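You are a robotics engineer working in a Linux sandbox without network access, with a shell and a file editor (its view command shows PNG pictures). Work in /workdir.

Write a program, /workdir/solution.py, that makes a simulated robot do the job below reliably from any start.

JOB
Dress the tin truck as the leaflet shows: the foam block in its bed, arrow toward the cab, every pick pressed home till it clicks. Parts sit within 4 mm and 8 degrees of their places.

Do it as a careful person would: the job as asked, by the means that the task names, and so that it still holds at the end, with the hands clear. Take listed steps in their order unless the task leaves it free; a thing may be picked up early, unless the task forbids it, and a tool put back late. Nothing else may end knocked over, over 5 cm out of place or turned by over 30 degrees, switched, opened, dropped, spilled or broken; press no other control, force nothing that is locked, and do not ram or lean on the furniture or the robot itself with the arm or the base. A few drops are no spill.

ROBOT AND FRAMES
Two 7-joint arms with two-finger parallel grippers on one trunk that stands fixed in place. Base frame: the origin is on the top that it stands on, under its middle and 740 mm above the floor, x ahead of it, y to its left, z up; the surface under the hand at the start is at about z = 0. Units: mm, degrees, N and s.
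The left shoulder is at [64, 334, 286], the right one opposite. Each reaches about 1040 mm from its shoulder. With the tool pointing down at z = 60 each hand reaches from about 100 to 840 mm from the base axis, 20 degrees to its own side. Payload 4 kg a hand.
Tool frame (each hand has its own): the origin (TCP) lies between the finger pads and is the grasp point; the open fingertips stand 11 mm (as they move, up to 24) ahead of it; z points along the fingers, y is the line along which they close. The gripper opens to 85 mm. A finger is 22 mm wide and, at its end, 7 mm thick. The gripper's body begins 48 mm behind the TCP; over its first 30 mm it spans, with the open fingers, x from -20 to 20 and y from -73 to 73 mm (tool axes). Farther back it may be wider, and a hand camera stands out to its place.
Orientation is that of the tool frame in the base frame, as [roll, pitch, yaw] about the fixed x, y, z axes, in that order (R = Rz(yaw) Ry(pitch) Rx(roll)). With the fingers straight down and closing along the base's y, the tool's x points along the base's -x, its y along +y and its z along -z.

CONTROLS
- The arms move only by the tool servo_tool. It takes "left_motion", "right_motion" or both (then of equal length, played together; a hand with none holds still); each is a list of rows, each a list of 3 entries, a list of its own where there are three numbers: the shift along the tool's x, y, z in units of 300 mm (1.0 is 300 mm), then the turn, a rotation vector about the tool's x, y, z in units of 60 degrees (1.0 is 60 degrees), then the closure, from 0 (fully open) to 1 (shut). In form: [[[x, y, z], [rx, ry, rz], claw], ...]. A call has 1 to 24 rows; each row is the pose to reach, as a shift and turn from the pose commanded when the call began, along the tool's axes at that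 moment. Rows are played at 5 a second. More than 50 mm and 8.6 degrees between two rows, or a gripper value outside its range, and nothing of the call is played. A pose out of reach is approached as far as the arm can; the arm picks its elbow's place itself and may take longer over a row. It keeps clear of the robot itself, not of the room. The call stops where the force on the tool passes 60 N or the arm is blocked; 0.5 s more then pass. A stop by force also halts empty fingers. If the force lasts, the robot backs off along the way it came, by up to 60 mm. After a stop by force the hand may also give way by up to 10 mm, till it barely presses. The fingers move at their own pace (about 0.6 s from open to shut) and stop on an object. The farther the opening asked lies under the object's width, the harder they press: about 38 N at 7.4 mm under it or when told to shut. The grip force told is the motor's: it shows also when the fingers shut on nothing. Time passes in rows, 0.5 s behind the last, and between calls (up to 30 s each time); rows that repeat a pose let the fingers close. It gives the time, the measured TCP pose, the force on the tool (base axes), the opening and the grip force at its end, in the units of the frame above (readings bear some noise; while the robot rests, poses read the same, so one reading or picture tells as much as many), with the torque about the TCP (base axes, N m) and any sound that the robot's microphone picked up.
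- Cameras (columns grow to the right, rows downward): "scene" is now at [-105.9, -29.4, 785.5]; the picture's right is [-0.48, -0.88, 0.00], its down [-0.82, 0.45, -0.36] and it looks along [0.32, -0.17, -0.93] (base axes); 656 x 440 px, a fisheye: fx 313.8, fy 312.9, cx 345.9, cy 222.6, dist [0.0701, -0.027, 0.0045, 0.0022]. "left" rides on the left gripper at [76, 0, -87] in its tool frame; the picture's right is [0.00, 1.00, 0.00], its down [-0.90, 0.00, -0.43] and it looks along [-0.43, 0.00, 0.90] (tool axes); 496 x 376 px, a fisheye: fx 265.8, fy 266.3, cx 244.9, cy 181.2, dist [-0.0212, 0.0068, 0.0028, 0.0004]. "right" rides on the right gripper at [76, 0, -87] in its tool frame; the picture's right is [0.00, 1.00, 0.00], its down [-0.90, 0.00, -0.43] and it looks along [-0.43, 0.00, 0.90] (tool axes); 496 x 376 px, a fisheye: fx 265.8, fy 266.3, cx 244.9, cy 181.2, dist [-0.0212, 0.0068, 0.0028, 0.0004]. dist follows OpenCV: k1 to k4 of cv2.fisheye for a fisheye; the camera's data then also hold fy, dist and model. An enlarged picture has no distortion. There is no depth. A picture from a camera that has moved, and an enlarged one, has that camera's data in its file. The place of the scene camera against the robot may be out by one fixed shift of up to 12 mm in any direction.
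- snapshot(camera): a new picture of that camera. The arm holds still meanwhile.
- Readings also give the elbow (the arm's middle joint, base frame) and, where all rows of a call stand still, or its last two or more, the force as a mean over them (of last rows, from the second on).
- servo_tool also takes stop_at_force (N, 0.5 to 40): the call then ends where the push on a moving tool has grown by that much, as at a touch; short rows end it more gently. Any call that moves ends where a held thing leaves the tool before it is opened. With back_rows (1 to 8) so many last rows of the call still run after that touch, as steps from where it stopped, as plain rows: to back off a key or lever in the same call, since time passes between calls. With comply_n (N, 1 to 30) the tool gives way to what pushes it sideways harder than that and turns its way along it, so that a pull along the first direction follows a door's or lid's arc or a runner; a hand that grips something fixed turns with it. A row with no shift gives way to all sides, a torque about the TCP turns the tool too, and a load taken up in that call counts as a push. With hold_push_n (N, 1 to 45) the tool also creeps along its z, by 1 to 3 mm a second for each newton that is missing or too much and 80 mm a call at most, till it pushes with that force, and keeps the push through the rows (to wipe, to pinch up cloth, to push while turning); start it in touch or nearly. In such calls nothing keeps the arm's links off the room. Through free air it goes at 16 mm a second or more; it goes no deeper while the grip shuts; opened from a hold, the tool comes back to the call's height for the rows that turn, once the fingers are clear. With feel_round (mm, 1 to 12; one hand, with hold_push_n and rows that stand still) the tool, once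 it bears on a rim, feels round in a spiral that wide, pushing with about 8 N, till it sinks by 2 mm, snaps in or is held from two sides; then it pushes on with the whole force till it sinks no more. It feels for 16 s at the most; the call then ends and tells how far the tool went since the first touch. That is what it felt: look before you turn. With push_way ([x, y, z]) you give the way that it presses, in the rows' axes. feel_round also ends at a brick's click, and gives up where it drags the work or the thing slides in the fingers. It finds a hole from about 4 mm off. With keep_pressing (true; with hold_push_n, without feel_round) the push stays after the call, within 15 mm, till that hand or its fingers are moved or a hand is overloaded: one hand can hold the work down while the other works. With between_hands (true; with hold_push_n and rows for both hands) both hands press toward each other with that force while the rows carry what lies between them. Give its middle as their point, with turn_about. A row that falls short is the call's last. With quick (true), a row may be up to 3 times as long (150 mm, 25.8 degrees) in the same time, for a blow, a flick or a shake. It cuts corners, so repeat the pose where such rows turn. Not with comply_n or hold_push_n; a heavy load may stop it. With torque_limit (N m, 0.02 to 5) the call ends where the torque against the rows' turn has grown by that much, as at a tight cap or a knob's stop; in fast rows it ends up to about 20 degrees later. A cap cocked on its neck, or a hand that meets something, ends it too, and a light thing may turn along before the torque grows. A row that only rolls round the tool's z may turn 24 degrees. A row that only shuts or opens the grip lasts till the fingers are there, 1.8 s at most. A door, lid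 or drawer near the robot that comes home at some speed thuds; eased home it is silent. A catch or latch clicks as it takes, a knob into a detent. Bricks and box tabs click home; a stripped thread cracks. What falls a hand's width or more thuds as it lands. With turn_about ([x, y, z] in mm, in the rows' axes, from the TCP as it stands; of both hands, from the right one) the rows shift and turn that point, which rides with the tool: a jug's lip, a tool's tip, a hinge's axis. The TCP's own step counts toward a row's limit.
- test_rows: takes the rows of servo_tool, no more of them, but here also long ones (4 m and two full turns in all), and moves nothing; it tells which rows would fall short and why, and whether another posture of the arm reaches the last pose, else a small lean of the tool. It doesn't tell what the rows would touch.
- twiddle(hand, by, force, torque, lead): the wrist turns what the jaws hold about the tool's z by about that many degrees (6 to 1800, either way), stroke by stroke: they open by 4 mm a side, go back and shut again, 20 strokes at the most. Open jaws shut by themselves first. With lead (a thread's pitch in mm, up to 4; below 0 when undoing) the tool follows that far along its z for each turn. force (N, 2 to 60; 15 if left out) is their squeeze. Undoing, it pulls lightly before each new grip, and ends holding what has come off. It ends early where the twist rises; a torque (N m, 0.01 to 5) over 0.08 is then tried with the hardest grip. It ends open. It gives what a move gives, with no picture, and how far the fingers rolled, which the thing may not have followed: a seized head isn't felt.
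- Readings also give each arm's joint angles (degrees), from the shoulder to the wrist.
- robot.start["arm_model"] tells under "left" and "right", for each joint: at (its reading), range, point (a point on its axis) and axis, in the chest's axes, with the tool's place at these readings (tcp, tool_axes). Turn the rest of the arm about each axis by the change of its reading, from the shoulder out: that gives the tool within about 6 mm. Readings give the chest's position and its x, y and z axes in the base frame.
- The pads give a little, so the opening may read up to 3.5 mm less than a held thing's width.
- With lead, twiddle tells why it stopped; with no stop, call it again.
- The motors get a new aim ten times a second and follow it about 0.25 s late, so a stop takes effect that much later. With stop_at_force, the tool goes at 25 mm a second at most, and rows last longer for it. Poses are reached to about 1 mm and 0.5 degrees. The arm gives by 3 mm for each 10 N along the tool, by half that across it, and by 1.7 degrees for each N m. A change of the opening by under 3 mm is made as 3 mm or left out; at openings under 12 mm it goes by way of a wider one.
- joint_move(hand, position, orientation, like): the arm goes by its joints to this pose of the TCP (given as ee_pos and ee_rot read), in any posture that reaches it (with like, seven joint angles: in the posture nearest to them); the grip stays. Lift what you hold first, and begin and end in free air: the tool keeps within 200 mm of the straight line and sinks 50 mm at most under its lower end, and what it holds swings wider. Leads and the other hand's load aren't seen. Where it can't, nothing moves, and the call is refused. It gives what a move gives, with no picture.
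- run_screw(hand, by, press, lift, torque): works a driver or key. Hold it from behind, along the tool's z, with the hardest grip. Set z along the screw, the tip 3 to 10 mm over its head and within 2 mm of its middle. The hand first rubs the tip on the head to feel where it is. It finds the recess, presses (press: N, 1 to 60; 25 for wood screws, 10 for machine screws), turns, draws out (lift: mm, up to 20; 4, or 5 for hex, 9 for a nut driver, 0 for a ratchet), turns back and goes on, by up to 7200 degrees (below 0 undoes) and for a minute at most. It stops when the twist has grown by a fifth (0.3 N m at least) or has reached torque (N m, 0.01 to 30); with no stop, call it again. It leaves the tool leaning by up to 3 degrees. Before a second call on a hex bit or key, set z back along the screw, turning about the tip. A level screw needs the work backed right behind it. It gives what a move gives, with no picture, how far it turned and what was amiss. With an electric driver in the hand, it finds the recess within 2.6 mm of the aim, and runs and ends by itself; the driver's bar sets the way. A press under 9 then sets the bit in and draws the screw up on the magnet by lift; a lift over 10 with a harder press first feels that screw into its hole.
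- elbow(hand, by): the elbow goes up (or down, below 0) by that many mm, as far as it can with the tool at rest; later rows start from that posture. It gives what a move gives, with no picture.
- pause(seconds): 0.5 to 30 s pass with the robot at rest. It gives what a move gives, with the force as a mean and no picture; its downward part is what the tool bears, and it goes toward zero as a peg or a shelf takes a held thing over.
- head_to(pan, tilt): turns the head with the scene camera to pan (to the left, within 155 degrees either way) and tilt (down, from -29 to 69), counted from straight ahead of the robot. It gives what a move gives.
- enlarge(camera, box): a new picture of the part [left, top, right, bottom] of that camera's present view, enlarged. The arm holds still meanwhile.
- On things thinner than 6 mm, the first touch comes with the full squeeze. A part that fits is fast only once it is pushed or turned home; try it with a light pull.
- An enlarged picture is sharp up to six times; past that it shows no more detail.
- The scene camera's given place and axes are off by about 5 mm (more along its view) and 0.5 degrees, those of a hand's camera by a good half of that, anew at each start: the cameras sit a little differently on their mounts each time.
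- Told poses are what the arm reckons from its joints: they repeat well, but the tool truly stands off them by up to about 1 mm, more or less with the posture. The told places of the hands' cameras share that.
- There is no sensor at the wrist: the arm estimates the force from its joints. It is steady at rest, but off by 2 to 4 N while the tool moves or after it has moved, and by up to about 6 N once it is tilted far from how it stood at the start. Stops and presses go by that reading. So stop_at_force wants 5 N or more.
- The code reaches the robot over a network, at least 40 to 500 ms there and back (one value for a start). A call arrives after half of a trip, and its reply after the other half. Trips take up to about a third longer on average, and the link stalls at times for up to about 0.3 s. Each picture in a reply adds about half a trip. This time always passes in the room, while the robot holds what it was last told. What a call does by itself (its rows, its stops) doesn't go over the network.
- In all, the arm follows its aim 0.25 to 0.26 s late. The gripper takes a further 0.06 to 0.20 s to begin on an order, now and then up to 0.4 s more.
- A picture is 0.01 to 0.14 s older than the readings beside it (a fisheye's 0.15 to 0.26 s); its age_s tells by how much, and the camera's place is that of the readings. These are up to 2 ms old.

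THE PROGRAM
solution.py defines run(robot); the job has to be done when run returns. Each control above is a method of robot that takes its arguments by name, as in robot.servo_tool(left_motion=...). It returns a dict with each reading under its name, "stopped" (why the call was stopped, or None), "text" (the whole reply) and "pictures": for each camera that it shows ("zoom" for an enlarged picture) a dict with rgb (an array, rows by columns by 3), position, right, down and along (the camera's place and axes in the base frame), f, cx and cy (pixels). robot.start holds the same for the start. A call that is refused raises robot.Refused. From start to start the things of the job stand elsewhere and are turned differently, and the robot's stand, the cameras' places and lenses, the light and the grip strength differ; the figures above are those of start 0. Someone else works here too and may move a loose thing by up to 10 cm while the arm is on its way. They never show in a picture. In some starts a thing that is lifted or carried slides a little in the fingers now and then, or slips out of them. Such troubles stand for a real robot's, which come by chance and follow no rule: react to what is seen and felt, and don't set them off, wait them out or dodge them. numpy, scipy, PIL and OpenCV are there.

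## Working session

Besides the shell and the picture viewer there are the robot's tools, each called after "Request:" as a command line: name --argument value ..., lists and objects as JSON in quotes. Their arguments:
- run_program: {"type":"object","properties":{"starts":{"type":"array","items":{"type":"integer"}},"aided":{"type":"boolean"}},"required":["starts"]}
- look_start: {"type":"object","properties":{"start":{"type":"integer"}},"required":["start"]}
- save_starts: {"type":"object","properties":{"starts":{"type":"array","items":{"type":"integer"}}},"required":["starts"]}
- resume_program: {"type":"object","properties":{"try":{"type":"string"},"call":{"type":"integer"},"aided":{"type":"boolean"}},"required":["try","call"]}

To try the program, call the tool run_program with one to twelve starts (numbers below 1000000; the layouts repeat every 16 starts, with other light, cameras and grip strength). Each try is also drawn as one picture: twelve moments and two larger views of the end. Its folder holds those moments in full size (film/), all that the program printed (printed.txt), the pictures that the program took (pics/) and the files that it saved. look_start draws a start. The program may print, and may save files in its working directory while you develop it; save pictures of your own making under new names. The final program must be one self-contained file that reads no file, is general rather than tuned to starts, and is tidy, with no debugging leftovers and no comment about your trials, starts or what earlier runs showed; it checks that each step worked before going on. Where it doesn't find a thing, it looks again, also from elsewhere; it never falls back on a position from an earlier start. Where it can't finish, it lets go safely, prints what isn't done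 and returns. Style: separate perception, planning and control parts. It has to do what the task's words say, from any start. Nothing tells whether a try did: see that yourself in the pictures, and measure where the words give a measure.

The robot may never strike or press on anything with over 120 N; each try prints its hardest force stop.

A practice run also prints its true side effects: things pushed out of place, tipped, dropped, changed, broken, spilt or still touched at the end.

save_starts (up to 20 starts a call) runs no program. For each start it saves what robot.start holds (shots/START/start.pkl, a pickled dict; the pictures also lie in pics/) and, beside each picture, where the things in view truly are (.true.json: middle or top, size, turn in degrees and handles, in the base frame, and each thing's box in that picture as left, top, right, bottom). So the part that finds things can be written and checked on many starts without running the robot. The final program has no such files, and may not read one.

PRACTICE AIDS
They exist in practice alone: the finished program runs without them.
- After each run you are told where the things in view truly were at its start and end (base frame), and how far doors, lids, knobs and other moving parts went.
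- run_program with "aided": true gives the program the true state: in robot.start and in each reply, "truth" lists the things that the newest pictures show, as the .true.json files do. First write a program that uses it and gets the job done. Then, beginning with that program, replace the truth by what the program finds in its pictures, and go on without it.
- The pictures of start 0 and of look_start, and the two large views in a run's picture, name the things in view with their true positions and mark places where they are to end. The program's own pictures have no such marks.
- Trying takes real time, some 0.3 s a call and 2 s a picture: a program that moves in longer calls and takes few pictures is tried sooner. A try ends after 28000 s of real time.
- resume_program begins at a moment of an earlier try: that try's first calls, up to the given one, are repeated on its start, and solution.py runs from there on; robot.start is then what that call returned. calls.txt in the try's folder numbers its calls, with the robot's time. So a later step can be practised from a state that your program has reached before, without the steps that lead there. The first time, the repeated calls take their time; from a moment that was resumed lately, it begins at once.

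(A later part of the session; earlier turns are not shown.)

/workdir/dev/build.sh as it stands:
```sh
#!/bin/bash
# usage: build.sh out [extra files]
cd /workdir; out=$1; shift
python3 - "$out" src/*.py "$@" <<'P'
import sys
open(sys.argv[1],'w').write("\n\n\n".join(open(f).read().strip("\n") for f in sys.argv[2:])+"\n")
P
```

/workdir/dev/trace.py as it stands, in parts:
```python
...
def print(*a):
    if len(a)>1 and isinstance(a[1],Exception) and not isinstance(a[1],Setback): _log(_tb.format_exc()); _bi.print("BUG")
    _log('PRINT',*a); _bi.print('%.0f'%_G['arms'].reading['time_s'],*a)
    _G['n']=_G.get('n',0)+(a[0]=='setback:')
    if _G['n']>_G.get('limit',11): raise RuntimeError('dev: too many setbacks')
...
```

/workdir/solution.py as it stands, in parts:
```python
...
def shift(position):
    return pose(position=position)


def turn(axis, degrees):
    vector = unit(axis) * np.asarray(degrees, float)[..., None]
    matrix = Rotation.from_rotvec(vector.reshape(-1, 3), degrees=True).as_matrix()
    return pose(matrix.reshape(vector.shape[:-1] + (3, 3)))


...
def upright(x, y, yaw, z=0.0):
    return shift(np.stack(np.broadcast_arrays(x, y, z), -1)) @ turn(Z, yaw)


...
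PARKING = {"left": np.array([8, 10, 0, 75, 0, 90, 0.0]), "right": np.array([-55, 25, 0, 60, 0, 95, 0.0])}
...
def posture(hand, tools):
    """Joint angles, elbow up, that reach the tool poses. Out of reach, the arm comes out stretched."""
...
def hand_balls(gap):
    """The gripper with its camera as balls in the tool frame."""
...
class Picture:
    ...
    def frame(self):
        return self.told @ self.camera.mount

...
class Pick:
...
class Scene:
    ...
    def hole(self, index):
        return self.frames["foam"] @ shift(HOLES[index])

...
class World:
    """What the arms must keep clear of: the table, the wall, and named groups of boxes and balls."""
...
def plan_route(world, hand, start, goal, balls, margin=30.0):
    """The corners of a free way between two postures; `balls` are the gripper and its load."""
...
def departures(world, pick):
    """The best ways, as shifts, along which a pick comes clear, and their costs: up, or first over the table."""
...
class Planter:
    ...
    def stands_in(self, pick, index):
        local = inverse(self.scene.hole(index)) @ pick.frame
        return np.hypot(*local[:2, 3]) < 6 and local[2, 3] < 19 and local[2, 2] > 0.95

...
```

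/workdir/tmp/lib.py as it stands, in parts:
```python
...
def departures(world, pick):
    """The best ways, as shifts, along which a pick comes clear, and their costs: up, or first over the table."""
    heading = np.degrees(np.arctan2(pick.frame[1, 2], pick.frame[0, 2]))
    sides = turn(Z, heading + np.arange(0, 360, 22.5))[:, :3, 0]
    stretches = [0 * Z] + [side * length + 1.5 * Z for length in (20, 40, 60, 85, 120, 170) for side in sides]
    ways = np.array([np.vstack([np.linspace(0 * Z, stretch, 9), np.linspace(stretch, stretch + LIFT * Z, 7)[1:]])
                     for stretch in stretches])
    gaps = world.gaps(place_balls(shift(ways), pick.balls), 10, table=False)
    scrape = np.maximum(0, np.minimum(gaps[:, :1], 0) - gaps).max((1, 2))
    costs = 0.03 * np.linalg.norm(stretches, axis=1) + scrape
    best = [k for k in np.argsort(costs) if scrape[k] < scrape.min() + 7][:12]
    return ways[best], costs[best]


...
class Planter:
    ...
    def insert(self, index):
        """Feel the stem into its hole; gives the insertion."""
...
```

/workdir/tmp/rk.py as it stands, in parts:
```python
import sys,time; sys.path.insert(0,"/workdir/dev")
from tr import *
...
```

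```bash
cd /workdir; cat > tmp/e.py <<'EOF'
import sys
sys.path.insert(0,'/workdir/dev'); from ed import *
sub('54','''    stretches = [0 * Z] + [side * length + 1.5 * Z for length in (20, 40, 60, 85, 120, 170) for side in sides]
''','''    stretches = [0 * Z]
    if not pick.upright:    # else it stands in a hole
        stretches += [side * length + 1.5 * Z for length in (20, 40, 60, 85, 120, 170) for side in sides]
''')
EOF
python tmp/e.py; grep -n "class Pick" -A45 src/44_picks.py; cat src/46_scene.py src/56_room.py
```

```text
11:class Pick:
12-    kind: Kind
13-    frame: np.ndarray
14-    score: float = 0.0
15-    spread: float = 9.0    # how far its head or tip may be off
16-
17-    @property
18-    def head(self):
19-        return place(self.frame, self.kind.head * Z)
20-
21-    @property
22-    def tip(self):
23-        return place(self.frame, self.kind.tip)
24-
25-    @property
26-    def middle(self):
27-        return place(self.frame, (self.kind.top - self.kind.foot) / 2 * Z)
28-
29-    @property
30-    def balls(self):
31-        return place_balls(self.frame, self.kind.balls)
32-
33-    def overlaps(self, other):
34-        return (np.linalg.norm(self.head - other.head) < 25 or apart(self.frame, other.frame)[0] < 10
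35-                or np.linalg.norm(self.middle - other.middle) < 12)
36-
37-
38-def in_view(kind, frame, picture, screens):
39-    """Which of a pick's outline samples neither the screens, the robot nor its own head hide."""
40-    offsets = kind.outline.contour(frame, picture.eye)[0] - picture.eye
41-    rays, distance = unit(offsets), np.linalg.norm(offsets, axis=-1)
42-    free = screens.plus(robot=picture.robot_balls).depth(picture.eye, rays) > distance - 3
43-    head = place_balls(frame, kind.balls[kind.balls[:, 3] > 10])
44-    if len(head):
45-        free &= (ball_depth(head, picture.eye, rays) > distance) | (kind.outline.part == "head")
46-    if kind is SIGN:
47-        free &= (World({"board": (frame, SIGN_BOARD)}).depth(picture.eye, rays) > distance) | (kind.outline.part == "head")
48-    if kind.flat:
49-        free &= (np.abs(rays @ frame[:3, 1]) > EDGE_ON) | (kind.outline.part == "stem")
50-    return free
51-
52-
53-def pick_score(kind, views, inset=1.5):
54-    """How well a pick shows in (picture, frames, samples in view) triples: 1 at best."""
55-    stem = kind.outline.part == "stem"
56-    total, count = 0.2 * UNSEEN, 0.2
# =============================================================================
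# Perception: what is known about the table
# =============================================================================

BOXES = {"truck": TRUCK_BOXES, "easel": EASEL_BOXES, "foam": FOAM_BOXES,
         **{name: boxes for name, (boxes, _) in RACKS.items()}}
UNSURVEYED = np.array([(-300, 800, -1100, 400, 0, 270.0)])


@dataclass(eq=False)
class Scene:
    """The frames of the large things, the loose picks, and the picks that are home."""
    table: np.ndarray = None
    frames: dict = field(default_factory=dict)
    loose: list = field(default_factory=list)
    home: dict = field(default_factory=dict)    # hole: kind
    loaded: bool = False                        # whether the foam is in the bed

    def read_survey(self, pictures):
        """Find the large things; gives the names of those that are still missing."""
        self.table = find_table(pictures)
        found = {"truck": find_truck(pictures, self.table), "foam": find_foam(pictures), "easel": find_easel(pictures),
                 **{name: find_rack(pictures, boxes[0]) for name, (boxes, _) in RACKS.items()}}
        self.frames.update({name: frame for name, frame in found.items() if frame is not None})
        return [name for name in BOXES if name not in self.frames]

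    def bed(self):
        """Where the foam belongs."""
        return self.frames["truck"] @ shift(BED_FLOOR)

    def move_foam(self, foam):
        """Note a new place of the foam. The truck under it rolls along, but leaves its track only if it must."""
        if self.loaded:
            along, across, _ = place(inverse(self.bed()), foam[:3, 3])
            self.frames["truck"] = self.frames["truck"] @ shift(along * X)
            if abs(across) > BED_PLAY + 2 or apart(self.bed(), foam)[1] > 5:
                self.frames["truck"] = upright(*place(foam, -BED_FLOOR)[:2], yaw_of(foam))
        self.frames["foam"] = foam

    def pushed(self, name, step):
        """The scene as it would be with a rack or the loaded truck pushed by a step."""
        names = (name, "foam") if name == "truck" else (name,)
        return replace(self, frames={**self.frames, **{name: shift(step) @ self.frames[name] for name in names}})

    def rolled(self, distance):
        return self.pushed("truck", distance * self.frames["truck"][:3, 0])

    def lacking(self, pick):
        """The scene as it would be without a loose pick."""
        return replace(self, loose=[other for other in self.loose if other is not pick])

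    def hole(self, index):
        return self.frames["foam"] @ shift(HOLES[index])

    def free_holes(self):
        return [index for index in range(len(HOLES)) if index not in self.home]

    def missing(self):
        """The kinds of the picks that are neither home nor known to lie about."""
        kinds = [LEAFLET[index][0] for index in self.free_holes()]
        for pick in self.loose:
            if pick.kind in kinds:
                kinds.remove(pick.kind)
        return kinds

    def fixtures(self):
        """Everything but the arms and the loose picks."""
        boxes = {name: (frame, BOXES[name]) for name, frame in self.frames.items()}
        balls = {"mast": HEAD_MAST, **{hand + " column": column_balls(hand) for hand in HANDS},
                 **{f"home {index}": place_balls(self.hole(index), kind.balls) for index, kind in self.home.items()}}
        return World(boxes if self.table is not None else {"unsurveyed": (np.eye(4), UNSURVEYED)}, balls)

    def world(self):
        return self.fixtures().plus(**{f"loose {k}": pick.balls for k, pick in enumerate(self.loose)})

    def seats(self):
        """The frames of all holes in which a loose pick may stand."""
        racks = [self.frames[name] @ shift(hole) for name, (_, holes) in RACKS.items() if name in self.frames
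                 for hole in holes]
        return racks + [self.hole(index) @ shift(5 * Z) for index in self.free_holes() if self.loaded]

    def screens(self):
        """The fixtures, with a margin round the thin picks that are home: what shows there is no loose pick."""
        return self.fixtures().plus(**{f"home {index}": place_balls(self.hole(index), kind.balls + (0, 0, 0, 10))
                                       for index, kind in self.home.items() if kind.flat})

    def plausible(self, point):
        """Whether a part of a loose pick can be there."""
        return (over_table(self.table, *point[:2], -45)
                and self.screens().without(*RACKS).room(np.array([[*point, 0]]), table=False) > -3)

    def find(self, kinds, pictures, drift):
        return find_picks(kinds, pictures, self.screens(), self.seats(), self.plausible, drift, self.loose)
# =============================================================================
# Planning: making room
# =============================================================================

ROLL_DISTANCES = (-25, 25, -50, 50, -80, 80, -110, 110, -140, 140)
PUSH_HEIGHT, PUSH_RUN_UP = 100.0, 22.0
SHOVE, SHOVE_GAP = 36.0, 50.0    # how far the long rack may be pushed aside, and the gap of the fingers that do it


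def can_push(scene, name, step):
    """Whether a thing can be pushed by a step, and a little farther, without running into anything."""
    boxes = BOXES[name]
    corners = np.vstack([grid(box[0:2], box[2:4], box[4:6], [0]) for box in boxes])
    others = World({other: item for other, item in scene.fixtures().boxes.items() if other not in (name, "foam")})

    def gaps(frame):
        return np.array([others.room(place_balls(frame, corners), 5, False),
                         *(World({name: (frame, boxes)}).room(pick.balls, 5, False) for pick in scene.loose)])

    frames = shift(np.linspace(0 * step, step + 8 * unit(step), 8)) @ scene.frames[name]
    feet = place(frames[-1], corners[corners[:, 2] == 0, :3])
    needed = np.minimum(gaps(frames[0]), 3) - 1.5
    return over_table(scene.table, *feet.T[:2], 30).all() and all((gaps(frame) >= needed).all() for frame in frames[1:])


def pushing_pose(scene, hand, start, distance):
    """The tool pose at which shut fingers touch the truck to push it that far, with its cost; else (None, inf)."""
    truck, way, balls = scene.frames["truck"], np.sign(distance), hand_balls(0)
    wall = TRUCK_BOXES[0, 0] if way > 0 else TRUCK_BOXES[2, 1]
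    tools = turn(X, [-30, -15, 0, 15, 30])[:, None, None] @ turn(Y, way * np.array([-25, -40, -55]))[:, None] @ turn(Z, ROLLS[::3])
    tools = (shift(PUSH_HEIGHT * Z) @ tools @ turn(X, 180) @ shift(-fingertip(0) * Z)).reshape(-1, 4, 4)
    local = place_balls(tools, balls)
    ahead = way * local[..., 0] + local[..., 3]
    tips = ahead[:, local[0, :, 3] < 1].max(1)
    tools = (truck @ shift(np.outer(wall - way * tips, X)) @ tools)[ahead.max(1) < tips + 1]
    ways = shift(np.outer([-PUSH_RUN_UP * way, distance / 2, distance], truck[:3, 0])) @ tools[:, None]
    still = scene.world().without("truck", "foam", *(f"home {index}" for index in scene.home))
    good = reachable(still, hand, ways, 6.0)[0].all(1) & (still.room(place_balls(ways, balls)).min(1) > 15)
    goal, cost = best_pose(scene.world(), hand, start, ways[:, 0], np.where(good, 0, np.inf), balls, PUSH_RUN_UP - 6)
    return goal if goal is None else shift(PUSH_RUN_UP * way * truck[:3, 0]) @ goal, cost


def shoving_pose(scene, hand, start, step):
    """The tool pose beside the long rack from which the fingers can push it by a step, with its cost; else (None, inf)."""
    rack, world, balls = scene.frames["long rack"], scene.world(), hand_balls(SHOVE_GAP)
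    side = np.sign(step @ rack[:3, 1])
    spots = grid([-50, -25, 0, 25, 50], -side * (LONG_RACK[0, 3] + np.arange(14, 34, 3)), [24])
    leans = np.array([0, 8, 16, 24, 32])
    tools = (rack @ shift(spots)[:, None, None] @ turn(X, -side * leans)[:, None] @ turn(Z, [90, 270]) @ turn(X, 180)
             @ shift(-fingertip(SHOVE_GAP) * Z))
    room = world.room(place_balls(backed(tools, [0, 20, 40, STAND_OFF]), balls), 8).min(-1)
    good = reachable(world, hand, shift(step) @ tools)[0] & (room > 2)
    costs = 0.03 * np.abs(spots[:, :1, None]) + 0.05 * leans[:, None] - 0.6 * room + np.where(good, 0, np.inf)
    return best_pose(world, hand, start, tools, costs, balls, 2)


def laying_poses(scene, kind, grip):
    """Tool poses just over free parts of the table, at which a held pick can be let go, and their costs."""
    tools = (turn(Z, ROLLS[::2])[:, None] @ turn(Y, np.arange(-60, 61, 20)) @ turn(X, 180)).reshape(-1, 4, 4)
    picks = tools @ inverse(grip.tool)
    balls = np.concatenate([place_balls(tools, hand_balls(grip.release + 4)), place_balls(picks, kind.balls)], 1)
    lowest = (balls[..., 2] - balls[..., 3]).min(1)
    middles, heads = place(picks, (kind.top - kind.foot) / 2 * Z), place(picks, kind.head * Z)
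    spots = grid(np.arange(40, 600, 30), np.arange(-800, 280, 30), [0])
    spots = spots[over_table(scene.table, *spots.T[:2], 85)]
    room = scene.world().gaps(np.column_stack([spots + 20 * Z, 0 * spots[:, 0]]), 120, False)
    spots, room = spots[np.argsort(-room)[:60]], -np.sort(-room)[:60]
    tools = shift(spots[:, None] - middles * (1, 1, 0) - np.outer(lowest, Z)) @ tools
    return tools, 0.1 * (120 - room[:, None]) + 0.15 * (heads[:, 2] - lowest)
```

```bash
cd /workdir; cat src/60_control.py src/62_moves.py src/70_looking.py
```

```text
# =============================================================================
# Control: the arms, the grippers and the cameras
# =============================================================================

class Arms:
    """Moves the robot and keeps its latest readings."""

    ROW_MM, ROW_DEGREES, ROWS_PER_CALL = 46.0, 8.0, 20

    def __init__(self, robot):
        self.robot, self.reading, self.sounds = robot, dict(robot.start), []
        self.claw = {hand: 0.0 for hand in HANDS}
        self.load = {hand: np.zeros((0, 4)) for hand in HANDS}    # what each hand carries, as balls
        self.cameras = {hand: Camera(hand) for hand in HANDS}
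        self.lenses = {hand: Picture(robot.start["pictures"][hand], self.cameras[hand], None) for hand in HANDS}
        self.mounts = {hand: inverse(self.tool(hand)) @ self.lenses[hand].told for hand in HANDS}

    def call(self, control, **arguments):
        try:
            reply = getattr(self.robot, control)(**arguments)
        except self.robot.Refused as refusal:
            raise NoWay(f"{control} was refused: {refusal}") from refusal
        self.reading.update(reply)
        if reply.get("heard"):
            self.sounds.append(str(reply["heard"]))
        return reply

    def has_heard(self, sound):
        return any(sound in heard for heard in self.sounds)

    def tool(self, hand):
        rotation = Rotation.from_euler("xyz", self.reading[hand + "_ee_rot"], degrees=True)
        return pose(rotation.as_matrix(), self.reading[hand + "_ee_pos"])

    def joints(self, hand):
        return np.array(self.reading[hand + "_joint angles"], float)

    def postures(self):
        return {hand: self.joints(hand) for hand in HANDS}

    def gap(self, hand):
        return float(self.reading[hand + "_finger_gap"])

    def force(self, hand):
        return np.array(self.reading[hand + "_wrist_force"], float)

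    def balls(self, hand):
        """The gripper and its load, in the tool frame."""
        return np.vstack([hand_balls(round(self.gap(hand))), self.load[hand]])

    def body(self, hand, loaded=True):
        """The arm and its gripper, in the base frame."""
        gripper = self.balls(hand) if loaded else hand_balls(round(self.gap(hand)))
        return np.vstack([arm_balls(hand, self.joints(hand))[1], place_balls(self.tool(hand), gripper)])

    def eye(self, hand):
        return (self.tool(hand) @ self.mounts[hand])[:3, 3]

    def play(self, hand, tools, **options):
        """One row for each tool pose. Tells whether the call was stopped."""
        steps = inverse(self.tool(hand)) @ np.asarray(tools)
        turns = Rotation.from_matrix(steps[:, :3, :3]).as_rotvec(degrees=True)
        rows = [[(step[:3, 3] / 300).tolist(), (vector / 60).tolist(), self.claw[hand]]
                for step, vector in zip(steps, turns)]
        return bool(self.call("servo_tool", **{hand + "_motion": rows}, **options)["stopped"])

    def follow(self, hand, way, row_mm=ROW_MM, **options):
        """Follow closely spaced tool poses. Tells whether the move was stopped."""
        distance, angle = apart(way[:-1], way[1:])
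        progress = np.append(0, np.cumsum(np.maximum(distance / row_mm, angle / self.ROW_DEGREES)))
        marks = np.linspace(0, progress[-1], int(progress[-1] * 1.08) + 2)[1:]
        rows = way[np.minimum(np.searchsorted(progress, marks), len(way) - 1)]
        rows[-1] = way[-1]
        for part in np.array_split(rows, -(-len(rows) // self.ROWS_PER_CALL)):
            if self.play(hand, part, **options):
                return True
            distance, angle = apart(self.tool(hand), part[-1])
            if distance > 12 or angle > 4:
                return True
        return False

    def slide(self, hand, *goals, row_mm=30.0, **options):
        """Go in straight lines through the poses. Tells whether the move was stopped."""
        corners = [self.tool(hand), *goals]
        way = np.vstack([between(a, b, np.linspace(0, 1, 400)) for a, b in zip(corners, corners[1:])])
        return self.follow(hand, way, row_mm, **options)

    def swing(self, hand, joints, tool=None, splits=3):
        """Move the joints evenly to a posture; in shorter legs if the robot refuses the whole."""
        goal = forward(hand, joints)[0] if tool is None else tool
        angles = Rotation.from_matrix(goal[:3, :3]).as_euler("xyz", degrees=True)
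        try:
            reply = self.call("joint_move", hand=hand, position=goal[:3, 3].tolist(), orientation=angles.tolist(),
                              like=joints.tolist())
        except NoWay:
            if not splits:
                raise
            self.swing(hand, (self.joints(hand) + joints) / 2, None, splits - 1)
            return self.swing(hand, joints, tool, splits - 1)
        if reply["stopped"] or np.abs(self.joints(hand) - joints).max() > 25:
            raise NoWay(f"the {hand} arm did not get to its goal")

    def travel(self, world, hand, goal):
        """Go to a tool pose by a free way."""
        *corners, last = plan_route(world, hand, self.joints(hand), posture(hand, goal), self.balls(hand))
        for corner in corners:
            self.swing(hand, corner)
        self.swing(hand, last, goal)

    def set_gap(self, hand, gap):
        """Drive the fingers to a gap; tells the gap at which they stop."""
        claw = float(np.clip(1 - gap / FULL_GAP, 0, 1))
        if claw != self.claw[hand]:
            self.claw[hand] = claw
            self.play(hand, [self.tool(hand)] * 2)
        return self.gap(hand)

    def picture(self, hand, box=None):
        """A picture from a hand's camera, or an enlarged part of it."""
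        if box is None:
            data = self.call("snapshot", camera=hand)["pictures"][hand]
        else:
            data = self.call("enlarge", camera=hand, box=[int(round(edge)) for edge in box])["pictures"]["zoom"]
        return Picture(data, self.cameras[hand], np.vstack([self.body(side, loaded=False) for side in HANDS]))

    def close_up(self, hand, points, margin):
        """An enlarged picture of some points and a margin round them."""
        lens = self.lenses[hand]
        corners = np.reshape(points, (-1, 1, 3)) + margin * np.vstack([np.eye(3), -np.eye(3)])
        pixels = np.clip(lens.project(corners.reshape(-1, 3), self.tool(hand) @ self.mounts[hand]), 0, lens.size)
        half = np.clip(np.ptp(pixels, axis=0).max(), 60, lens.size.min()) / 2
        middle = np.clip((pixels.min(0) + pixels.max(0)) / 2, half, lens.size - half)
        return self.picture(hand, [*(middle - half), *(middle + half)])
class Pilot:
    """Moves the two arms through the scene, out of each other's way."""

    def __init__(self, arms, scene):
        self.arms, self.scene = arms, scene
        self.used = []    # poses that were tried for the present step; another try should differ

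    def world(self, hand):
        """What a hand must keep clear of, the other arm included."""
        return self.scene.world().plus(other=self.arms.body(OTHER[hand]))

    def choose(self, hand, tools, costs, world=None, **options):
        world = self.scene.world() if world is None else world
        costs = costs + staleness(hand, tools, self.used)
        return best_pose(world, hand, self.arms.joints(hand), tools, costs, self.arms.balls(hand), **options)

    def park(self, hand):
        joints = self.arms.joints(hand)
        if np.abs(joints - PARKING[hand])[:6].max() > 3:
            parked = np.append(PARKING[hand][:6], np.clip(joints[6], -160, 160))
            self.arms.travel(self.world(hand), hand, forward(hand, parked)[0])

    def park_both(self):
        with contextlib.suppress(NoWay):
            self.park("right")
        self.park("left")
        self.park("right")

    def sweep(self, hand, tools):
        """The arm, the gripper and its load at some tool poses, as balls."""
        links = arm_balls(hand, posture(hand, tools))[1]
        return np.concatenate([links, place_balls(tools, self.arms.balls(hand))], 1).reshape(-1, 4)

    def crowds(self, hand, tools):
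        return ball_room(self.sweep(hand, tools), self.arms.body(OTHER[hand])) < 40

    def go(self, hand, goal, later=()):
        """Bring a hand to a pose; the other arm is parked if it is in the way there or at the `later` poses."""
        self.used.append((hand, goal))
        if not self.crowds(hand, np.array([goal, *later])):
            with contextlib.suppress(NoWay):
                return self.arms.travel(self.world(hand), hand, goal)
        try:
            self.park(OTHER[hand])
        except NoWay:
            self.park(hand)
            self.park(OTHER[hand])
        self.arms.travel(self.world(hand), hand, goal)

    def face(self, spot, eyes, costs, hands=HANDS):
        """Bring the camera that can do it best to one of the eyes, looking at `spot`; tells its hand."""
        tools, costs = looking_poses(spot, eyes), np.reshape(costs, (len(eyes), -1))
        for _ in range(3):
            choices = {hand: self.choose(hand, tools, costs, spot=spot) for hand in hands}
            choices = [(cost + 7 * self.crowds(hand, goal[None]), hand, goal)
                       for hand, (goal, cost) in choices.items() if goal is not None]
            if not choices:
                break
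            _, hand, goal = min(choices, key=lambda choice: choice[0])
            try:
                self.go(hand, goal)
            except NoWay:
                costs = np.where(apart(tools, goal)[1] < 45, np.inf, costs)
                continue
            if ball_room(sight_balls(self.arms.eye(hand), spot), self.arms.body(OTHER[hand])) < 0:
                self.park(OTHER[hand])
            return hand
        raise NoWay("no place to look from")
# =============================================================================
# The job: looking
# =============================================================================

ROUGH, FINE = 2.5, 0.7    # how far a camera may be off before and after its calibration


class Lookout:
    """Takes the pictures that keep the scene up to date."""

    def __init__(self, arms, scene, pilot):
        self.arms, self.scene, self.pilot = arms, scene, pilot

    def overview(self, spot, hands=HANDS, leans=(0, 10, 20, 30)):
        """A whole and an enlarged picture from high above a spot."""
        eyes = eyes_round(spot, leans, [SURVEY_HEIGHT])
        hand = self.pilot.face(spot, eyes, 0.2 * angle_between(eyes - spot, Z), hands)
        return [self.arms.picture(hand), self.arms.picture(hand, SURVEY_BOX)]

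    def survey(self):
        """Find the large things, looking again from elsewhere while some are missing; gives the pictures."""
        pictures = []
        for offset in (0 * Z, np.array([-70.0, 90, 0])):
            for hand, x, y in SURVEY:
                with contextlib.suppress(Setback):
                    pictures += self.overview(np.array([x, y, 0]) + offset, [hand])
            for camera in self.arms.cameras.values():
                own = [picture for picture in pictures if picture.camera is camera and picture.lens is None]
                camera.grey = table_grey(own) if own else camera.grey
            missing = self.scene.read_survey(pictures)
            if not missing:
                break
        if "truck" in missing or "foam" in missing:
            raise Setback("not found: " + ", ".join(missing))
        return pictures

    def foam_picture(self, hand, margin=22.0):
        return self.arms.close_up(hand, place(self.scene.frames["foam"], HOLES), margin)

    def look_at_foam(self, hands=HANDS):
        """Locate the foam by its rings from above; gives the picture and the rings."""
        scene, earlier = self.scene, []
        for _ in range(5):
            foam = scene.frames["foam"]
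            spot = place(foam, 95 * Z)
            eyes = eyes_round(spot, (0, 12, 24), (240, 320))
            costs = (0.15 * angle_between(eyes - spot, Z) + 6 * sameness(spot, eyes, earlier, 20)
                     + 8 * hidden_share(scene.world(), eyes, place(foam, HOLES[scene.free_holes()] + Z)))
            picture = self.foam_picture(self.pilot.face(spot, eyes, costs, hands), 35)
            moved = foam_by_heads(picture, foam, scene.home)
            if moved is not None:
                scene.move_foam(moved)
                continue
            guesses = upright(np.array([0, -16, 16]), 0, 0) if scene.loaded else turn(Z, [0, 180])
            found = locate_foam(picture, foam @ guesses, scene.free_holes())
            if found:
                scene.move_foam(found[0])
                return picture, found[1]
            earlier.append(picture.eye)
            self.find_foam_anew(hands)
        raise Setback("the foam's holes are not in sight")

    def find_foam_anew(self, hands):
        """Look from high above for a foam block, or a loaded truck, that is not where it was."""
        scene = self.scene
        if scene.loaded:
            self.find_truck_anew()
            scene.frames["foam"] = scene.bed()
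            return
        foam = scene.frames["foam"]
        rough = find_foam(self.overview(foam[:3, 3] * (1, 1, 0), hands), foam[2, 3])
        if rough is not None:
            scene.frames["foam"] = rough

    def find_truck_anew(self):
        spots = place(self.scene.frames["truck"], np.outer([-150, 0, 150], X))
        truck = find_truck(sum((self.overview(spot) for spot in spots), []), self.scene.table)
        if truck is not None:
            self.scene.frames["truck"] = truck

    def calibrate(self, hand):
        """Calibrate a hand's camera on the foam."""
        sightings = [self.look_at_foam([hand])]
        turns = [self.arms.tool(hand)]
        while len(sightings) < 4 and len(turns) < 7:
            foam = self.scene.frames["foam"]
            spot = place(foam, 95 * Z)
            eyes = eyes_round(spot, (15, 30, 42), (220, 300))
            turned = np.min([apart(looking_poses(spot, eyes), tool)[1] for tool in turns], 0)
            costs = (12 * hidden_share(self.scene.world(), eyes, place(foam, HOLES + Z))
                     + 6 * sameness(spot, eyes, [picture.eye for picture, _ in sightings], 50))
            self.pilot.face(spot, eyes, costs[:, None] + 0.1 * np.maximum(0, 75 - turned), [hand])
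            turns.append(self.arms.tool(hand))
            picture = self.foam_picture(hand)
            rings = find_rings(picture, foam, 10)
            if len(rings) >= 6 and fit_foam(picture, rings, foam)[1] < 0.3:
                sightings.append((picture, rings))
        foam, miss = calibrate(sightings, self.scene.frames["foam"])
        if miss > 1.5:
            self.arms.cameras[hand].mount = np.eye(4)
            raise Setback("the views of the foam disagree")
        self.scene.move_foam(foam)

    def look_at_bed(self, hand):
        """Measure the truck's frame by the rim of its bed."""
        for _ in range(3):
            truck, pictures = self.scene.frames["truck"], []
            spot = place(truck, BED_FLOOR * (1, 1, 0) + BED_RIM["height"] * Z)
            for side in (-1, 1):
                eyes = eyes_round(spot, (0, 10, 20), (230,))
                wanted = place(truck, (-15, 70 * side, 220)) + spot - truck[:3, 3]
                self.pilot.face(spot, eyes, 0.05 * np.linalg.norm(eyes - wanted, axis=1), [hand])
                pictures.append(self.arms.close_up(hand, spot + 80 * directions_round([90], 90), 45))
            truck, match = fit_truck(pictures, truck)
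            if match > 0.06:
                self.scene.frames["truck"] = truck
                return
            self.find_truck_anew()
        raise Setback("the truck's bed is not in sight")

    def look_at_rack(self, name):
        rack = self.scene.frames[name]
        pictures = sum((self.overview(spot) for spot in place(rack, np.outer([-110, 110], X))), [])
        found = find_rack(pictures, BOXES[name][0])
        if found is not None and apart(found, rack)[0] < 40:
            self.scene.frames[name] = found

    def hideouts(self):
        """Spots at which picks escape the view from above, each with the way from which to look and its lean."""
        frames, spots = self.scene.frames, []
        for name, height, places in (("square rack", 90, [(0, 0, 0, 1), (0, 0, 1, -1)]),
                                     ("truck", 20, [(-217, 0, -1, 0), (217, 0, 1, 0)]),
                                     ("long rack", 80, [(-110, 0, -1, 1), (110, 0, 1, 1)]),
                                     ("truck", 20, [(x, 90 * side, 0, side) for side in (-1, 1) for x in (-110, 110)])):
            spots += [(place(frames[name], (x, y, height)), frames[name][:3, :3] @ unit((dx, dy, 0)))
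                      for x, y, dx, dy in places if name in frames]
        return spots

    def look_aslant(self, spot, side):
        eyes = eyes_round(spot, (35, 45, 55), (330, 420), 15)
        wanted = spot + 330 * unit(side + Z)
        costs = 0.08 * angle_between(eyes - spot, wanted - spot) + 8 * hidden_share(self.scene.fixtures(), eyes, spot[None])
        return self.arms.close_up(self.pilot.face(spot, eyes, costs), spot, 150)

    def search(self, kinds, pictures=(), near=None):
        """Look for picks until the kinds are all found: near a spot, from above, and then from the sides."""
        pictures, doubtful = list(pictures), []
        above = [np.array([x, y, 0.0]) for _, x, y in SURVEY] if not pictures else []
        if near is not None:
            above = [near * (1, 1, 0), *sorted(above, key=lambda spot: np.linalg.norm(spot - near))]
        looks = [(None, None)] * bool(pictures) + [(spot, None) for spot in above] + self.hideouts()
        for spot, side in looks:
            wanted, showing = [kind for kind in self.scene.missing() if kind in kinds], pictures
            if not wanted:
                return
            if spot is not None:
                try:
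                    fresh = self.overview(spot) if side is None else [self.look_aslant(spot, side)]
                except NoWay:
                    continue
                showing, pictures = fresh + clearest(pictures, spot, self.scene.fixtures(), 3), pictures + fresh
            found = self.scene.find(wanted, showing, ROUGH)
            self.scene.loose += [pick for pick in found if pick.score > SURE]
            doubtful += [pick for pick in found if pick.score <= SURE]
        for pick in distinct(doubtful, self.scene.loose):
            if pick.kind in self.scene.missing():
                self.scene.loose.append(pick)

    def examine(self, pick):
        """Measure a loose pick from several sides; gives it anew, with the pictures."""
        kind, pictures, hands, best = pick.kind, [], HANDS, pick
        for count in range(1, 6):
            eyes = eyes_round(best.middle, (0, 20, 35, 50, 62), (230, 350))
            costs = pick_view_costs(self.scene.lacking(pick).world(), best, eyes, [picture.eye for picture in pictures])
            hands = [self.pilot.face(best.middle, eyes, costs, hands)]
            pictures.append(self.arms.close_up(hands[0], place(best.frame, [kind.tip, kind.top * Z]), 50))
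            if count == 1:
                continue
            fits = [resting_pick(kind, best.frame, pictures, self.scene.fixtures(), FINE)]
            if fits[0].score < CLEAR:
                fits += self.scene.lacking(pick).find([kind], pictures, FINE)
            fit = settled(max(fits, key=lambda fit: fit.score), pictures, self.scene.fixtures(), FINE)
            best = fit if fit.score > LIKELY else best
            if fit.score > (CLEAR if count < 3 else SURE) and fit.spread < 2.5 or fit.score < UNSEEN:
                break
        self.scene.loose.remove(pick)
        if fit.score < LIKELY + 0.04:
            raise Lost(f"the {kind.name} is not where it was seen", pick.middle)
        fit.frame = shift(np.clip((fit.balls[:, 3] - fit.balls[:, 2]).max(), 0, 3) * Z) @ fit.frame
        self.scene.loose.append(fit)
        return fit, pictures

    def pick_picture(self, hand, pick, margin=28.0):
        return self.arms.close_up(hand, place(pick.frame, [pick.kind.tip, pick.kind.top * Z]), margin)

    def follow_foam(self, hand):
        """Correct the foam's frame by the rings that a hand's camera sees from where it is."""
        foam, picture, world = self.scene.frames["foam"], self.foam_picture(hand, 15), self.scene.fixtures()
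        if foam_by_heads(picture, foam, self.scene.home) is not None:
            return False
        holes = [hole for hole in self.scene.free_holes()
                 if hidden_share(world, picture.eye[None], place(foam, HOLES[hole, None] + Z))[0] == 0]
        for reach in (5, 13):
            rings = find_rings(picture, foam, reach, holes)
            if rings:
                foam, miss = fit_foam(picture, rings, foam, (4, 4, 0.3, 0.1, 0.1, 0.6))
                if miss < 0.5:
                    self.scene.move_foam(foam)
                    return True
        return False
```

```bash
cd /workdir; cat > tmp/e.py <<'EOF'
import sys
sys.path.insert(0,'/workdir/dev'); from ed import *
sub('54','''    if not pick.upright:    # else it stands in a hole
''','''    if not pick.standing:
''')
sub('44','''    @property
    def balls(self):
''','''    @property
    def standing(self):
        """Whether it is upright, as it can only be in a hole."""
        return self.frame[2, 2] > 0.95

    @property
    def balls(self):
''')
sub('76','''local[2, 3] < 19 and local[2, 2] > 0.95''','''local[2, 3] < 19 and pick.standing''')
EOF
python tmp/e.py; dev/build.sh solution.py dev/trace.py; export OMP_NUM_THREADS=1; python - <<'EOF'
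import sys; sys.path.insert(0,'/workdir')
import numpy as np, importlib.util
spec=importlib.util.spec_from_file_location('s','/workdir/solution.py'); s=importlib.util.module_from_spec(spec); sys.modules['s']=s; spec.loader.exec_module(s)
w=s.World({'long rack':(s.upright(400,-300,0),s.LONG_RACK)})
p=s.Pick(s.CREAM, s.shift((400,-300,34.)))
print(s.departures(w,p)[0][:,[8,-1]])
a=s.PARKING['left']; g=s.posture('left', s.shift((400,0,200.))@s.turn(s.X,180)@s.turn(s.Z,180))
print(a,g)
r=s.plan_route(w,'left',np.array(a,float),g,s.hand_balls(30))
print(np.round(r))
EOF
```

```text
[[[ 0.  0.  0.]
  [ 0.  0. 70.]]]
[ 8. 10.  0. 75.  0. 90.  0.] [ 44.1  27.9   0.   90.3  -0.   61.8 135.9]
[[ 26.  19.   0.  83.  -0.  76.  68.]
 [ 44.  28.   0.  90.  -0.  62. 136.]]
```

Request:
run_program --starts '[73,64,65,67]' --aided true

```text
start 73: the program ran to its end; ended at 1998 s after 860 calls; force stops 0; side effects: none; picture: runs/028_start73/film.png
truly, at the start (base frame, mm): bare tin truck middle [345.0, -143.0, 124.0], turned 90.0 degrees; floral foam block middle [536.0, -540.0, 56.0], turned 160.0 degrees; orange blossom pick middle [585.0, -76.0, 23.0], turned 169.0 degrees; orange blossom pick middle [578.0, 129.0, 23.0], turned -118.0 degrees; purple blossom pick middle [244.0, -589.0, 23.0], turned -96.0 degrees; purple blossom pick middle [435.0, 203.0, 23.0], turned 116.0 degrees; yellow blossom pick middle [530.0, -398.0, 23.0], turned 107.0 degrees; short red leaf pick middle [476.0, -746.0, 6.0], turned -97.0 degrees; short red leaf pick middle [585.0, 27.0, 6.0], turned -159.0 degrees; tall green leaf pick middle [252.0, -163.0, 6.0], turned -35.0 degrees; tall green leaf pick middle [366.0, -373.0, 89.0], turned 16.0 degrees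; pink pumpkin pick middle [295.0, -690.0, 27.0], turned 137.0 degrees; cream pumpkin pick middle [597.0, -167.0, 26.0], turned -51.0 degrees; black sign pick middle [313.0, -504.0, 69.0], turned 92.0 degrees; truck leaflet middle [74.0, -643.0, 133.0], turned 92.0 degrees; long pick rack middle [510.0, -100.0, 17.0], turned 90.0 degrees
truly, at the end (base frame, mm): bare tin truck middle [345.0, -122.0, 124.0], turned 90.0 degrees; floral foam block middle [345.0, -252.0, 102.0], turned 90.0 degrees; orange blossom pick middle [300.0, -274.0, 138.0], turned -165.0 degrees; orange blossom pick middle [390.0, -223.0, 138.0], turned 66.0 degrees; purple blossom pick middle [390.0, -275.0, 138.0], turned -92.0 degrees; purple blossom pick middle [300.0, -222.0, 138.0], turned -142.0 degrees; yellow blossom pick middle [345.0, -320.0, 138.0], turned -15.0 degrees; short red leaf pick middle [388.0, -319.0, 175.0], turned -90.0 degrees; short red leaf pick middle [302.0, -318.0, 175.0], turned -91.0 degrees; tall green leaf pick middle [252.0, -163.0, 6.0], turned -35.0 degrees; tall green leaf pick middle [391.0, -184.0, 196.0], turned -89.0 degrees; pink pumpkin pick middle [346.0, -202.0, 176.0], turned -105.0 degrees; cream pumpkin pick middle [345.0, -266.0, 173.0], turned -16.0 degrees; black sign pick middle [333.0, -235.0, 193.0], turned 90.0 degrees; bare truck rear wheels middle [345.0, -264.0, 40.0], turned to 30.1 degrees (shut 0.0, open 360.0); bare truck front wheels middle [345.0, 11.0, 40.0], turned to 30.1 degrees (shut 0.0, open 360.0)
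truly, parts that move: bare truck front wheels turns from 0 (shut) to 360 (open) degrees: 0 at the start, 0 to 30.3 on the way, 30.1 at the end; bare truck rear wheels turns from 0 (shut) to 360 (open) degrees: 0 at the start, 0 to 31.1 on the way, 30.1 at the end
324 setback: the orange blossom has slipped out of the fingers
1343 setback: no way to bring the green leaf to its hole
1518 setback: no way to bring the green leaf to its hole
1565 setback: no way to bring the green leaf to its hole
1612 setback: no way to bring the green leaf to its hole
1653 setback: no way to bring the green leaf to its hole
1690 setback: no way to bring the green leaf to its hole
1741 setback: no way to bring the green leaf to its hole
1779 setback: no way to bring the green leaf to its hole
1856 setback: no place from which to see the pick in the hand
1948 setback: no way to bring the green leaf to its hole
1998 setback: no way to bring the green leaf to its hole
^^
RuntimeError: dev: too many setbacks

home 11 t 1998 cpu 440 mem 396 pics 161

start 64: the program ran to its end; ended at 1381 s after 750 calls; force stops 0; side effects: none; picture: runs/028_start64/film.png
truly, at the start (base frame, mm): bare tin truck middle [345.0, -143.0, 124.0], turned 90.0 degrees; floral foam block middle [522.0, -605.0, 56.0], turned 48.0 degrees; orange blossom pick middle [290.0, -412.0, 23.0], turned 167.0 degrees; orange blossom pick middle [502.0, 217.0, 23.0], turned -72.0 degrees; purple blossom pick middle [542.0, -373.0, 23.0], turned -157.0 degrees; purple blossom pick middle [594.0, -12.0, 23.0], turned 119.0 degrees; yellow blossom pick middle [467.0, -428.0, 23.0], turned -90.0 degrees; short red leaf pick middle [392.0, -406.0, 6.0], turned -165.0 degrees; short red leaf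 pick middle [438.0, 98.0, 6.0], turned 136.0 degrees; tall green leaf pick middle [192.0, -519.0, 6.0], turned -160.0 degrees; tall green leaf pick middle [611.0, -435.0, 6.0], turned -166.0 degrees; pink pumpkin pick middle [208.0, -698.0, 27.0], turned -115.0 degrees; cream pumpkin pick middle [591.0, 67.0, 26.0], turned -93.0 degrees; black sign pick middle [266.0, -591.0, 69.0], turned 98.0 degrees; bare truck rear wheels middle [345.0, -285.0, 40.0], turned to -0.0 degrees (shut 0.0, open 360.0); long pick rack middle [510.0, -100.0, 17.0], turned 90.0 degrees
truly, at the end (base frame, mm): bare tin truck middle [345.0, -146.0, 124.0], turned 90.0 degrees; floral foam block middle [345.0, -277.0, 102.0], turned 90.0 degrees; orange blossom pick middle [300.0, -299.0, 138.0], turned 69.0 degrees; orange blossom pick middle [390.0, -246.0, 138.0], turned -151.0 degrees; purple blossom pick middle [300.0, -247.0, 138.0], turned -156.0 degrees; purple blossom pick middle [390.0, -298.0, 138.0], turned 28.0 degrees; yellow blossom pick middle [345.0, -345.0, 138.0], turned -73.0 degrees; short red leaf pick middle [302.0, -343.0, 175.0], turned 89.0 degrees; short red leaf pick middle [388.0, -342.0, 175.0], turned 90.0 degrees; tall green leaf pick middle [300.0, -208.0, 196.0], turned -89.0 degrees; tall green leaf pick middle [390.0, -207.0, 196.0], turned -90.0 degrees; pink pumpkin pick middle [345.0, -227.0, 176.0], turned -133.0 degrees; cream pumpkin pick middle [345.0, -291.0, 173.0], turned 62.0 degrees; black sign pick middle [333.0, -260.0, 193.0], turned 91.0 degrees; square pick rack middle [303.0, -586.0, 17.0], turned 98.0 degrees; truck leaflet middle [46.0, -640.0, 133.0], turned 90.0 degrees
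truly, parts that move: bare truck rear wheels turns from 0 (shut) to 360 (open) degrees: -0 at the start, -6.7 to 4.4 on the way, -5.2 at the end; bare truck front wheels turns from 0 (shut) to 360 (open) degrees: -0 at the start, -6.7 to 4.2 on the way, -5.2 at the end
334 setback: the orange blossom is no longer where it was
home 12 t 1381 cpu 126 mem 345 pics 144

start 65: the program ran to its end; ended at 2325 s after 1054 calls; force stops 0; side effects: none; picture: runs/028_start65/film.png
truly, at the start (base frame, mm): bare tin truck middle [245.0, -143.0, 124.0], turned 90.0 degrees; floral foam block middle [458.0, -562.0, 56.0], turned 73.0 degrees; orange blossom pick middle [488.0, -116.0, 23.0], turned -79.0 degrees; orange blossom pick middle [503.0, 16.0, 23.0], turned 145.0 degrees; purple blossom pick middle [339.0, -616.0, 23.0], turned 21.0 degrees; purple blossom pick middle [502.0, -353.0, 23.0], turned 61.0 degrees; yellow blossom pick middle [392.0, -356.0, 23.0], turned -5.0 degrees; short red leaf pick middle [119.0, -557.0, 6.0], turned -161.0 degrees; short red leaf pick middle [402.0, 256.0, 6.0], turned -36.0 degrees; tall green leaf pick middle [213.0, -531.0, 43.0], turned -134.0 degrees; tall green leaf pick middle [148.0, -634.0, 6.0], turned 179.0 degrees; pink pumpkin pick middle [134.0, -487.0, 28.0], turned -9.0 degrees; cream pumpkin pick middle [392.0, 161.0, 26.0], turned 49.0 degrees; black sign pick middle [197.0, -550.0, 69.0], turned 90.0 degrees; truck leaflet middle [-67.0, -643.0, 133.0], turned 92.0 degrees; square pick rack middle [235.0, -550.0, 17.0], turned 90.0 degrees
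truly, at the end (base frame, mm): bare tin truck middle [245.0, -151.0, 124.0], turned 90.0 degrees; floral foam block middle [244.0, -283.0, 102.0], turned 90.0 degrees; orange blossom pick middle [289.0, -253.0, 138.0], turned 121.0 degrees; orange blossom pick middle [199.0, -304.0, 138.0], turned 103.0 degrees; purple blossom pick middle [199.0, -252.0, 138.0], turned -135.0 degrees; purple blossom pick middle [289.0, -305.0, 138.0], turned 52.0 degrees; yellow blossom pick middle [243.0, -351.0, 138.0], turned -30.0 degrees; short red leaf pick middle [200.0, -348.0, 175.0], turned 89.0 degrees; short red leaf pick middle [286.0, -349.0, 175.0], turned -91.0 degrees; tall green leaf pick middle [289.0, -214.0, 196.0], turned 90.0 degrees; tall green leaf pick middle [199.0, -213.0, 196.0], turned -89.0 degrees; pink pumpkin pick middle [244.0, -233.0, 176.0], turned -179.0 degrees; cream pumpkin pick middle [244.0, -297.0, 173.0], turned 123.0 degrees; black sign pick middle [232.0, -266.0, 193.0], turned -89.0 degrees; square pick rack middle [235.0, -550.0, 17.0], turned 90.0 degrees
truly, parts that move: bare truck front wheels turns from 0 (shut) to 360 (open) degrees: -0 at the start, -14.9 to -0 on the way, -12.5 at the end; bare truck rear wheels turns from 0 (shut) to 360 (open) degrees: -0 at the start, -14.9 to -0 on the way, -12.5 at the end
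379 setback: the orange blossom is no longer where it was
1442 setback: the grip does not suit the hole
1764 setback: the sign is not where it was seen
2046 setback: the sign is not where it was seen
home 12 t 2325 cpu 277 mem 411 pics 277

start 67: the program ran to its end; ended at 1448 s after 760 calls; force stops 0; side effects: none; picture: runs/028_start67/film.png
truly, at the start (base frame, mm): bare tin truck middle [245.0, -142.0, 124.0], turned 90.0 degrees; floral foam block middle [454.0, -539.0, 56.0], turned -112.0 degrees; orange blossom pick middle [409.0, -316.0, 34.0], turned 11.0 degrees; orange blossom pick middle [481.0, 26.0, 23.0], turned -99.0 degrees; purple blossom pick middle [119.0, -694.0, 23.0], turned 133.0 degrees; purple blossom pick middle [226.0, 145.0, 23.0], turned -23.0 degrees; yellow blossom pick middle [471.0, -262.0, 32.0], turned -130.0 degrees; short red leaf pick middle [120.0, -568.0, 6.0], turned -44.0 degrees; short red leaf pick middle [500.0, -129.0, 6.0], turned -18.0 degrees; tall green leaf pick middle [385.0, -387.0, 6.0], turned -127.0 degrees; tall green leaf pick middle [281.0, -380.0, 6.0], turned -149.0 degrees; pink pumpkin pick middle [122.0, -485.0, 27.0], turned 137.0 degrees; cream pumpkin pick middle [501.0, -320.0, 26.0], turned -133.0 degrees; black sign pick middle [197.0, -550.0, 69.0], turned 90.0 degrees; long pick rack middle [410.0, -100.0, 17.0], turned 90.0 degrees; bare truck rear wheels middle [245.0, -285.0, 40.0], turned to -0.0 degrees (shut 0.0, open 360.0)
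truly, at the end (base frame, mm): bare tin truck middle [245.0, -143.0, 124.0], turned 90.0 degrees; floral foam block middle [244.0, -274.0, 102.0], turned 90.0 degrees; orange blossom pick middle [199.0, -296.0, 138.0], turned 116.0 degrees; orange blossom pick middle [289.0, -244.0, 138.0], turned -149.0 degrees; purple blossom pick middle [199.0, -244.0, 138.0], turned 158.0 degrees; purple blossom pick middle [289.0, -296.0, 138.0], turned -105.0 degrees; yellow blossom pick middle [244.0, -342.0, 138.0], turned 150.0 degrees; short red leaf pick middle [201.0, -340.0, 175.0], turned 89.0 degrees; short red leaf pick middle [287.0, -340.0, 175.0], turned 91.0 degrees; tall green leaf pick middle [290.0, -205.0, 196.0], turned 90.0 degrees; tall green leaf pick middle [200.0, -205.0, 196.0], turned 90.0 degrees; pink pumpkin pick middle [244.0, -224.0, 176.0], turned -134.0 degrees; cream pumpkin pick middle [244.0, -288.0, 173.0], turned 1.0 degrees; black sign pick middle [232.0, -257.0, 193.0], turned -91.0 degrees; square pick rack middle [235.0, -550.0, 17.0], turned 90.0 degrees
truly, parts that move: bare truck rear wheels turns from 0 (shut) to 360 (open) degrees: -0 at the start, -2.9 to 5 on the way, -1.5 at the end; bare truck front wheels turns from 0 (shut) to 360 (open) degrees: -0 at the start, -2.9 to 4.8 on the way, -1.5 at the end
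763 setback: the cream pumpkin has slipped out of the fingers
home 12 t 1448 cpu 122 mem 382 pics 142
```

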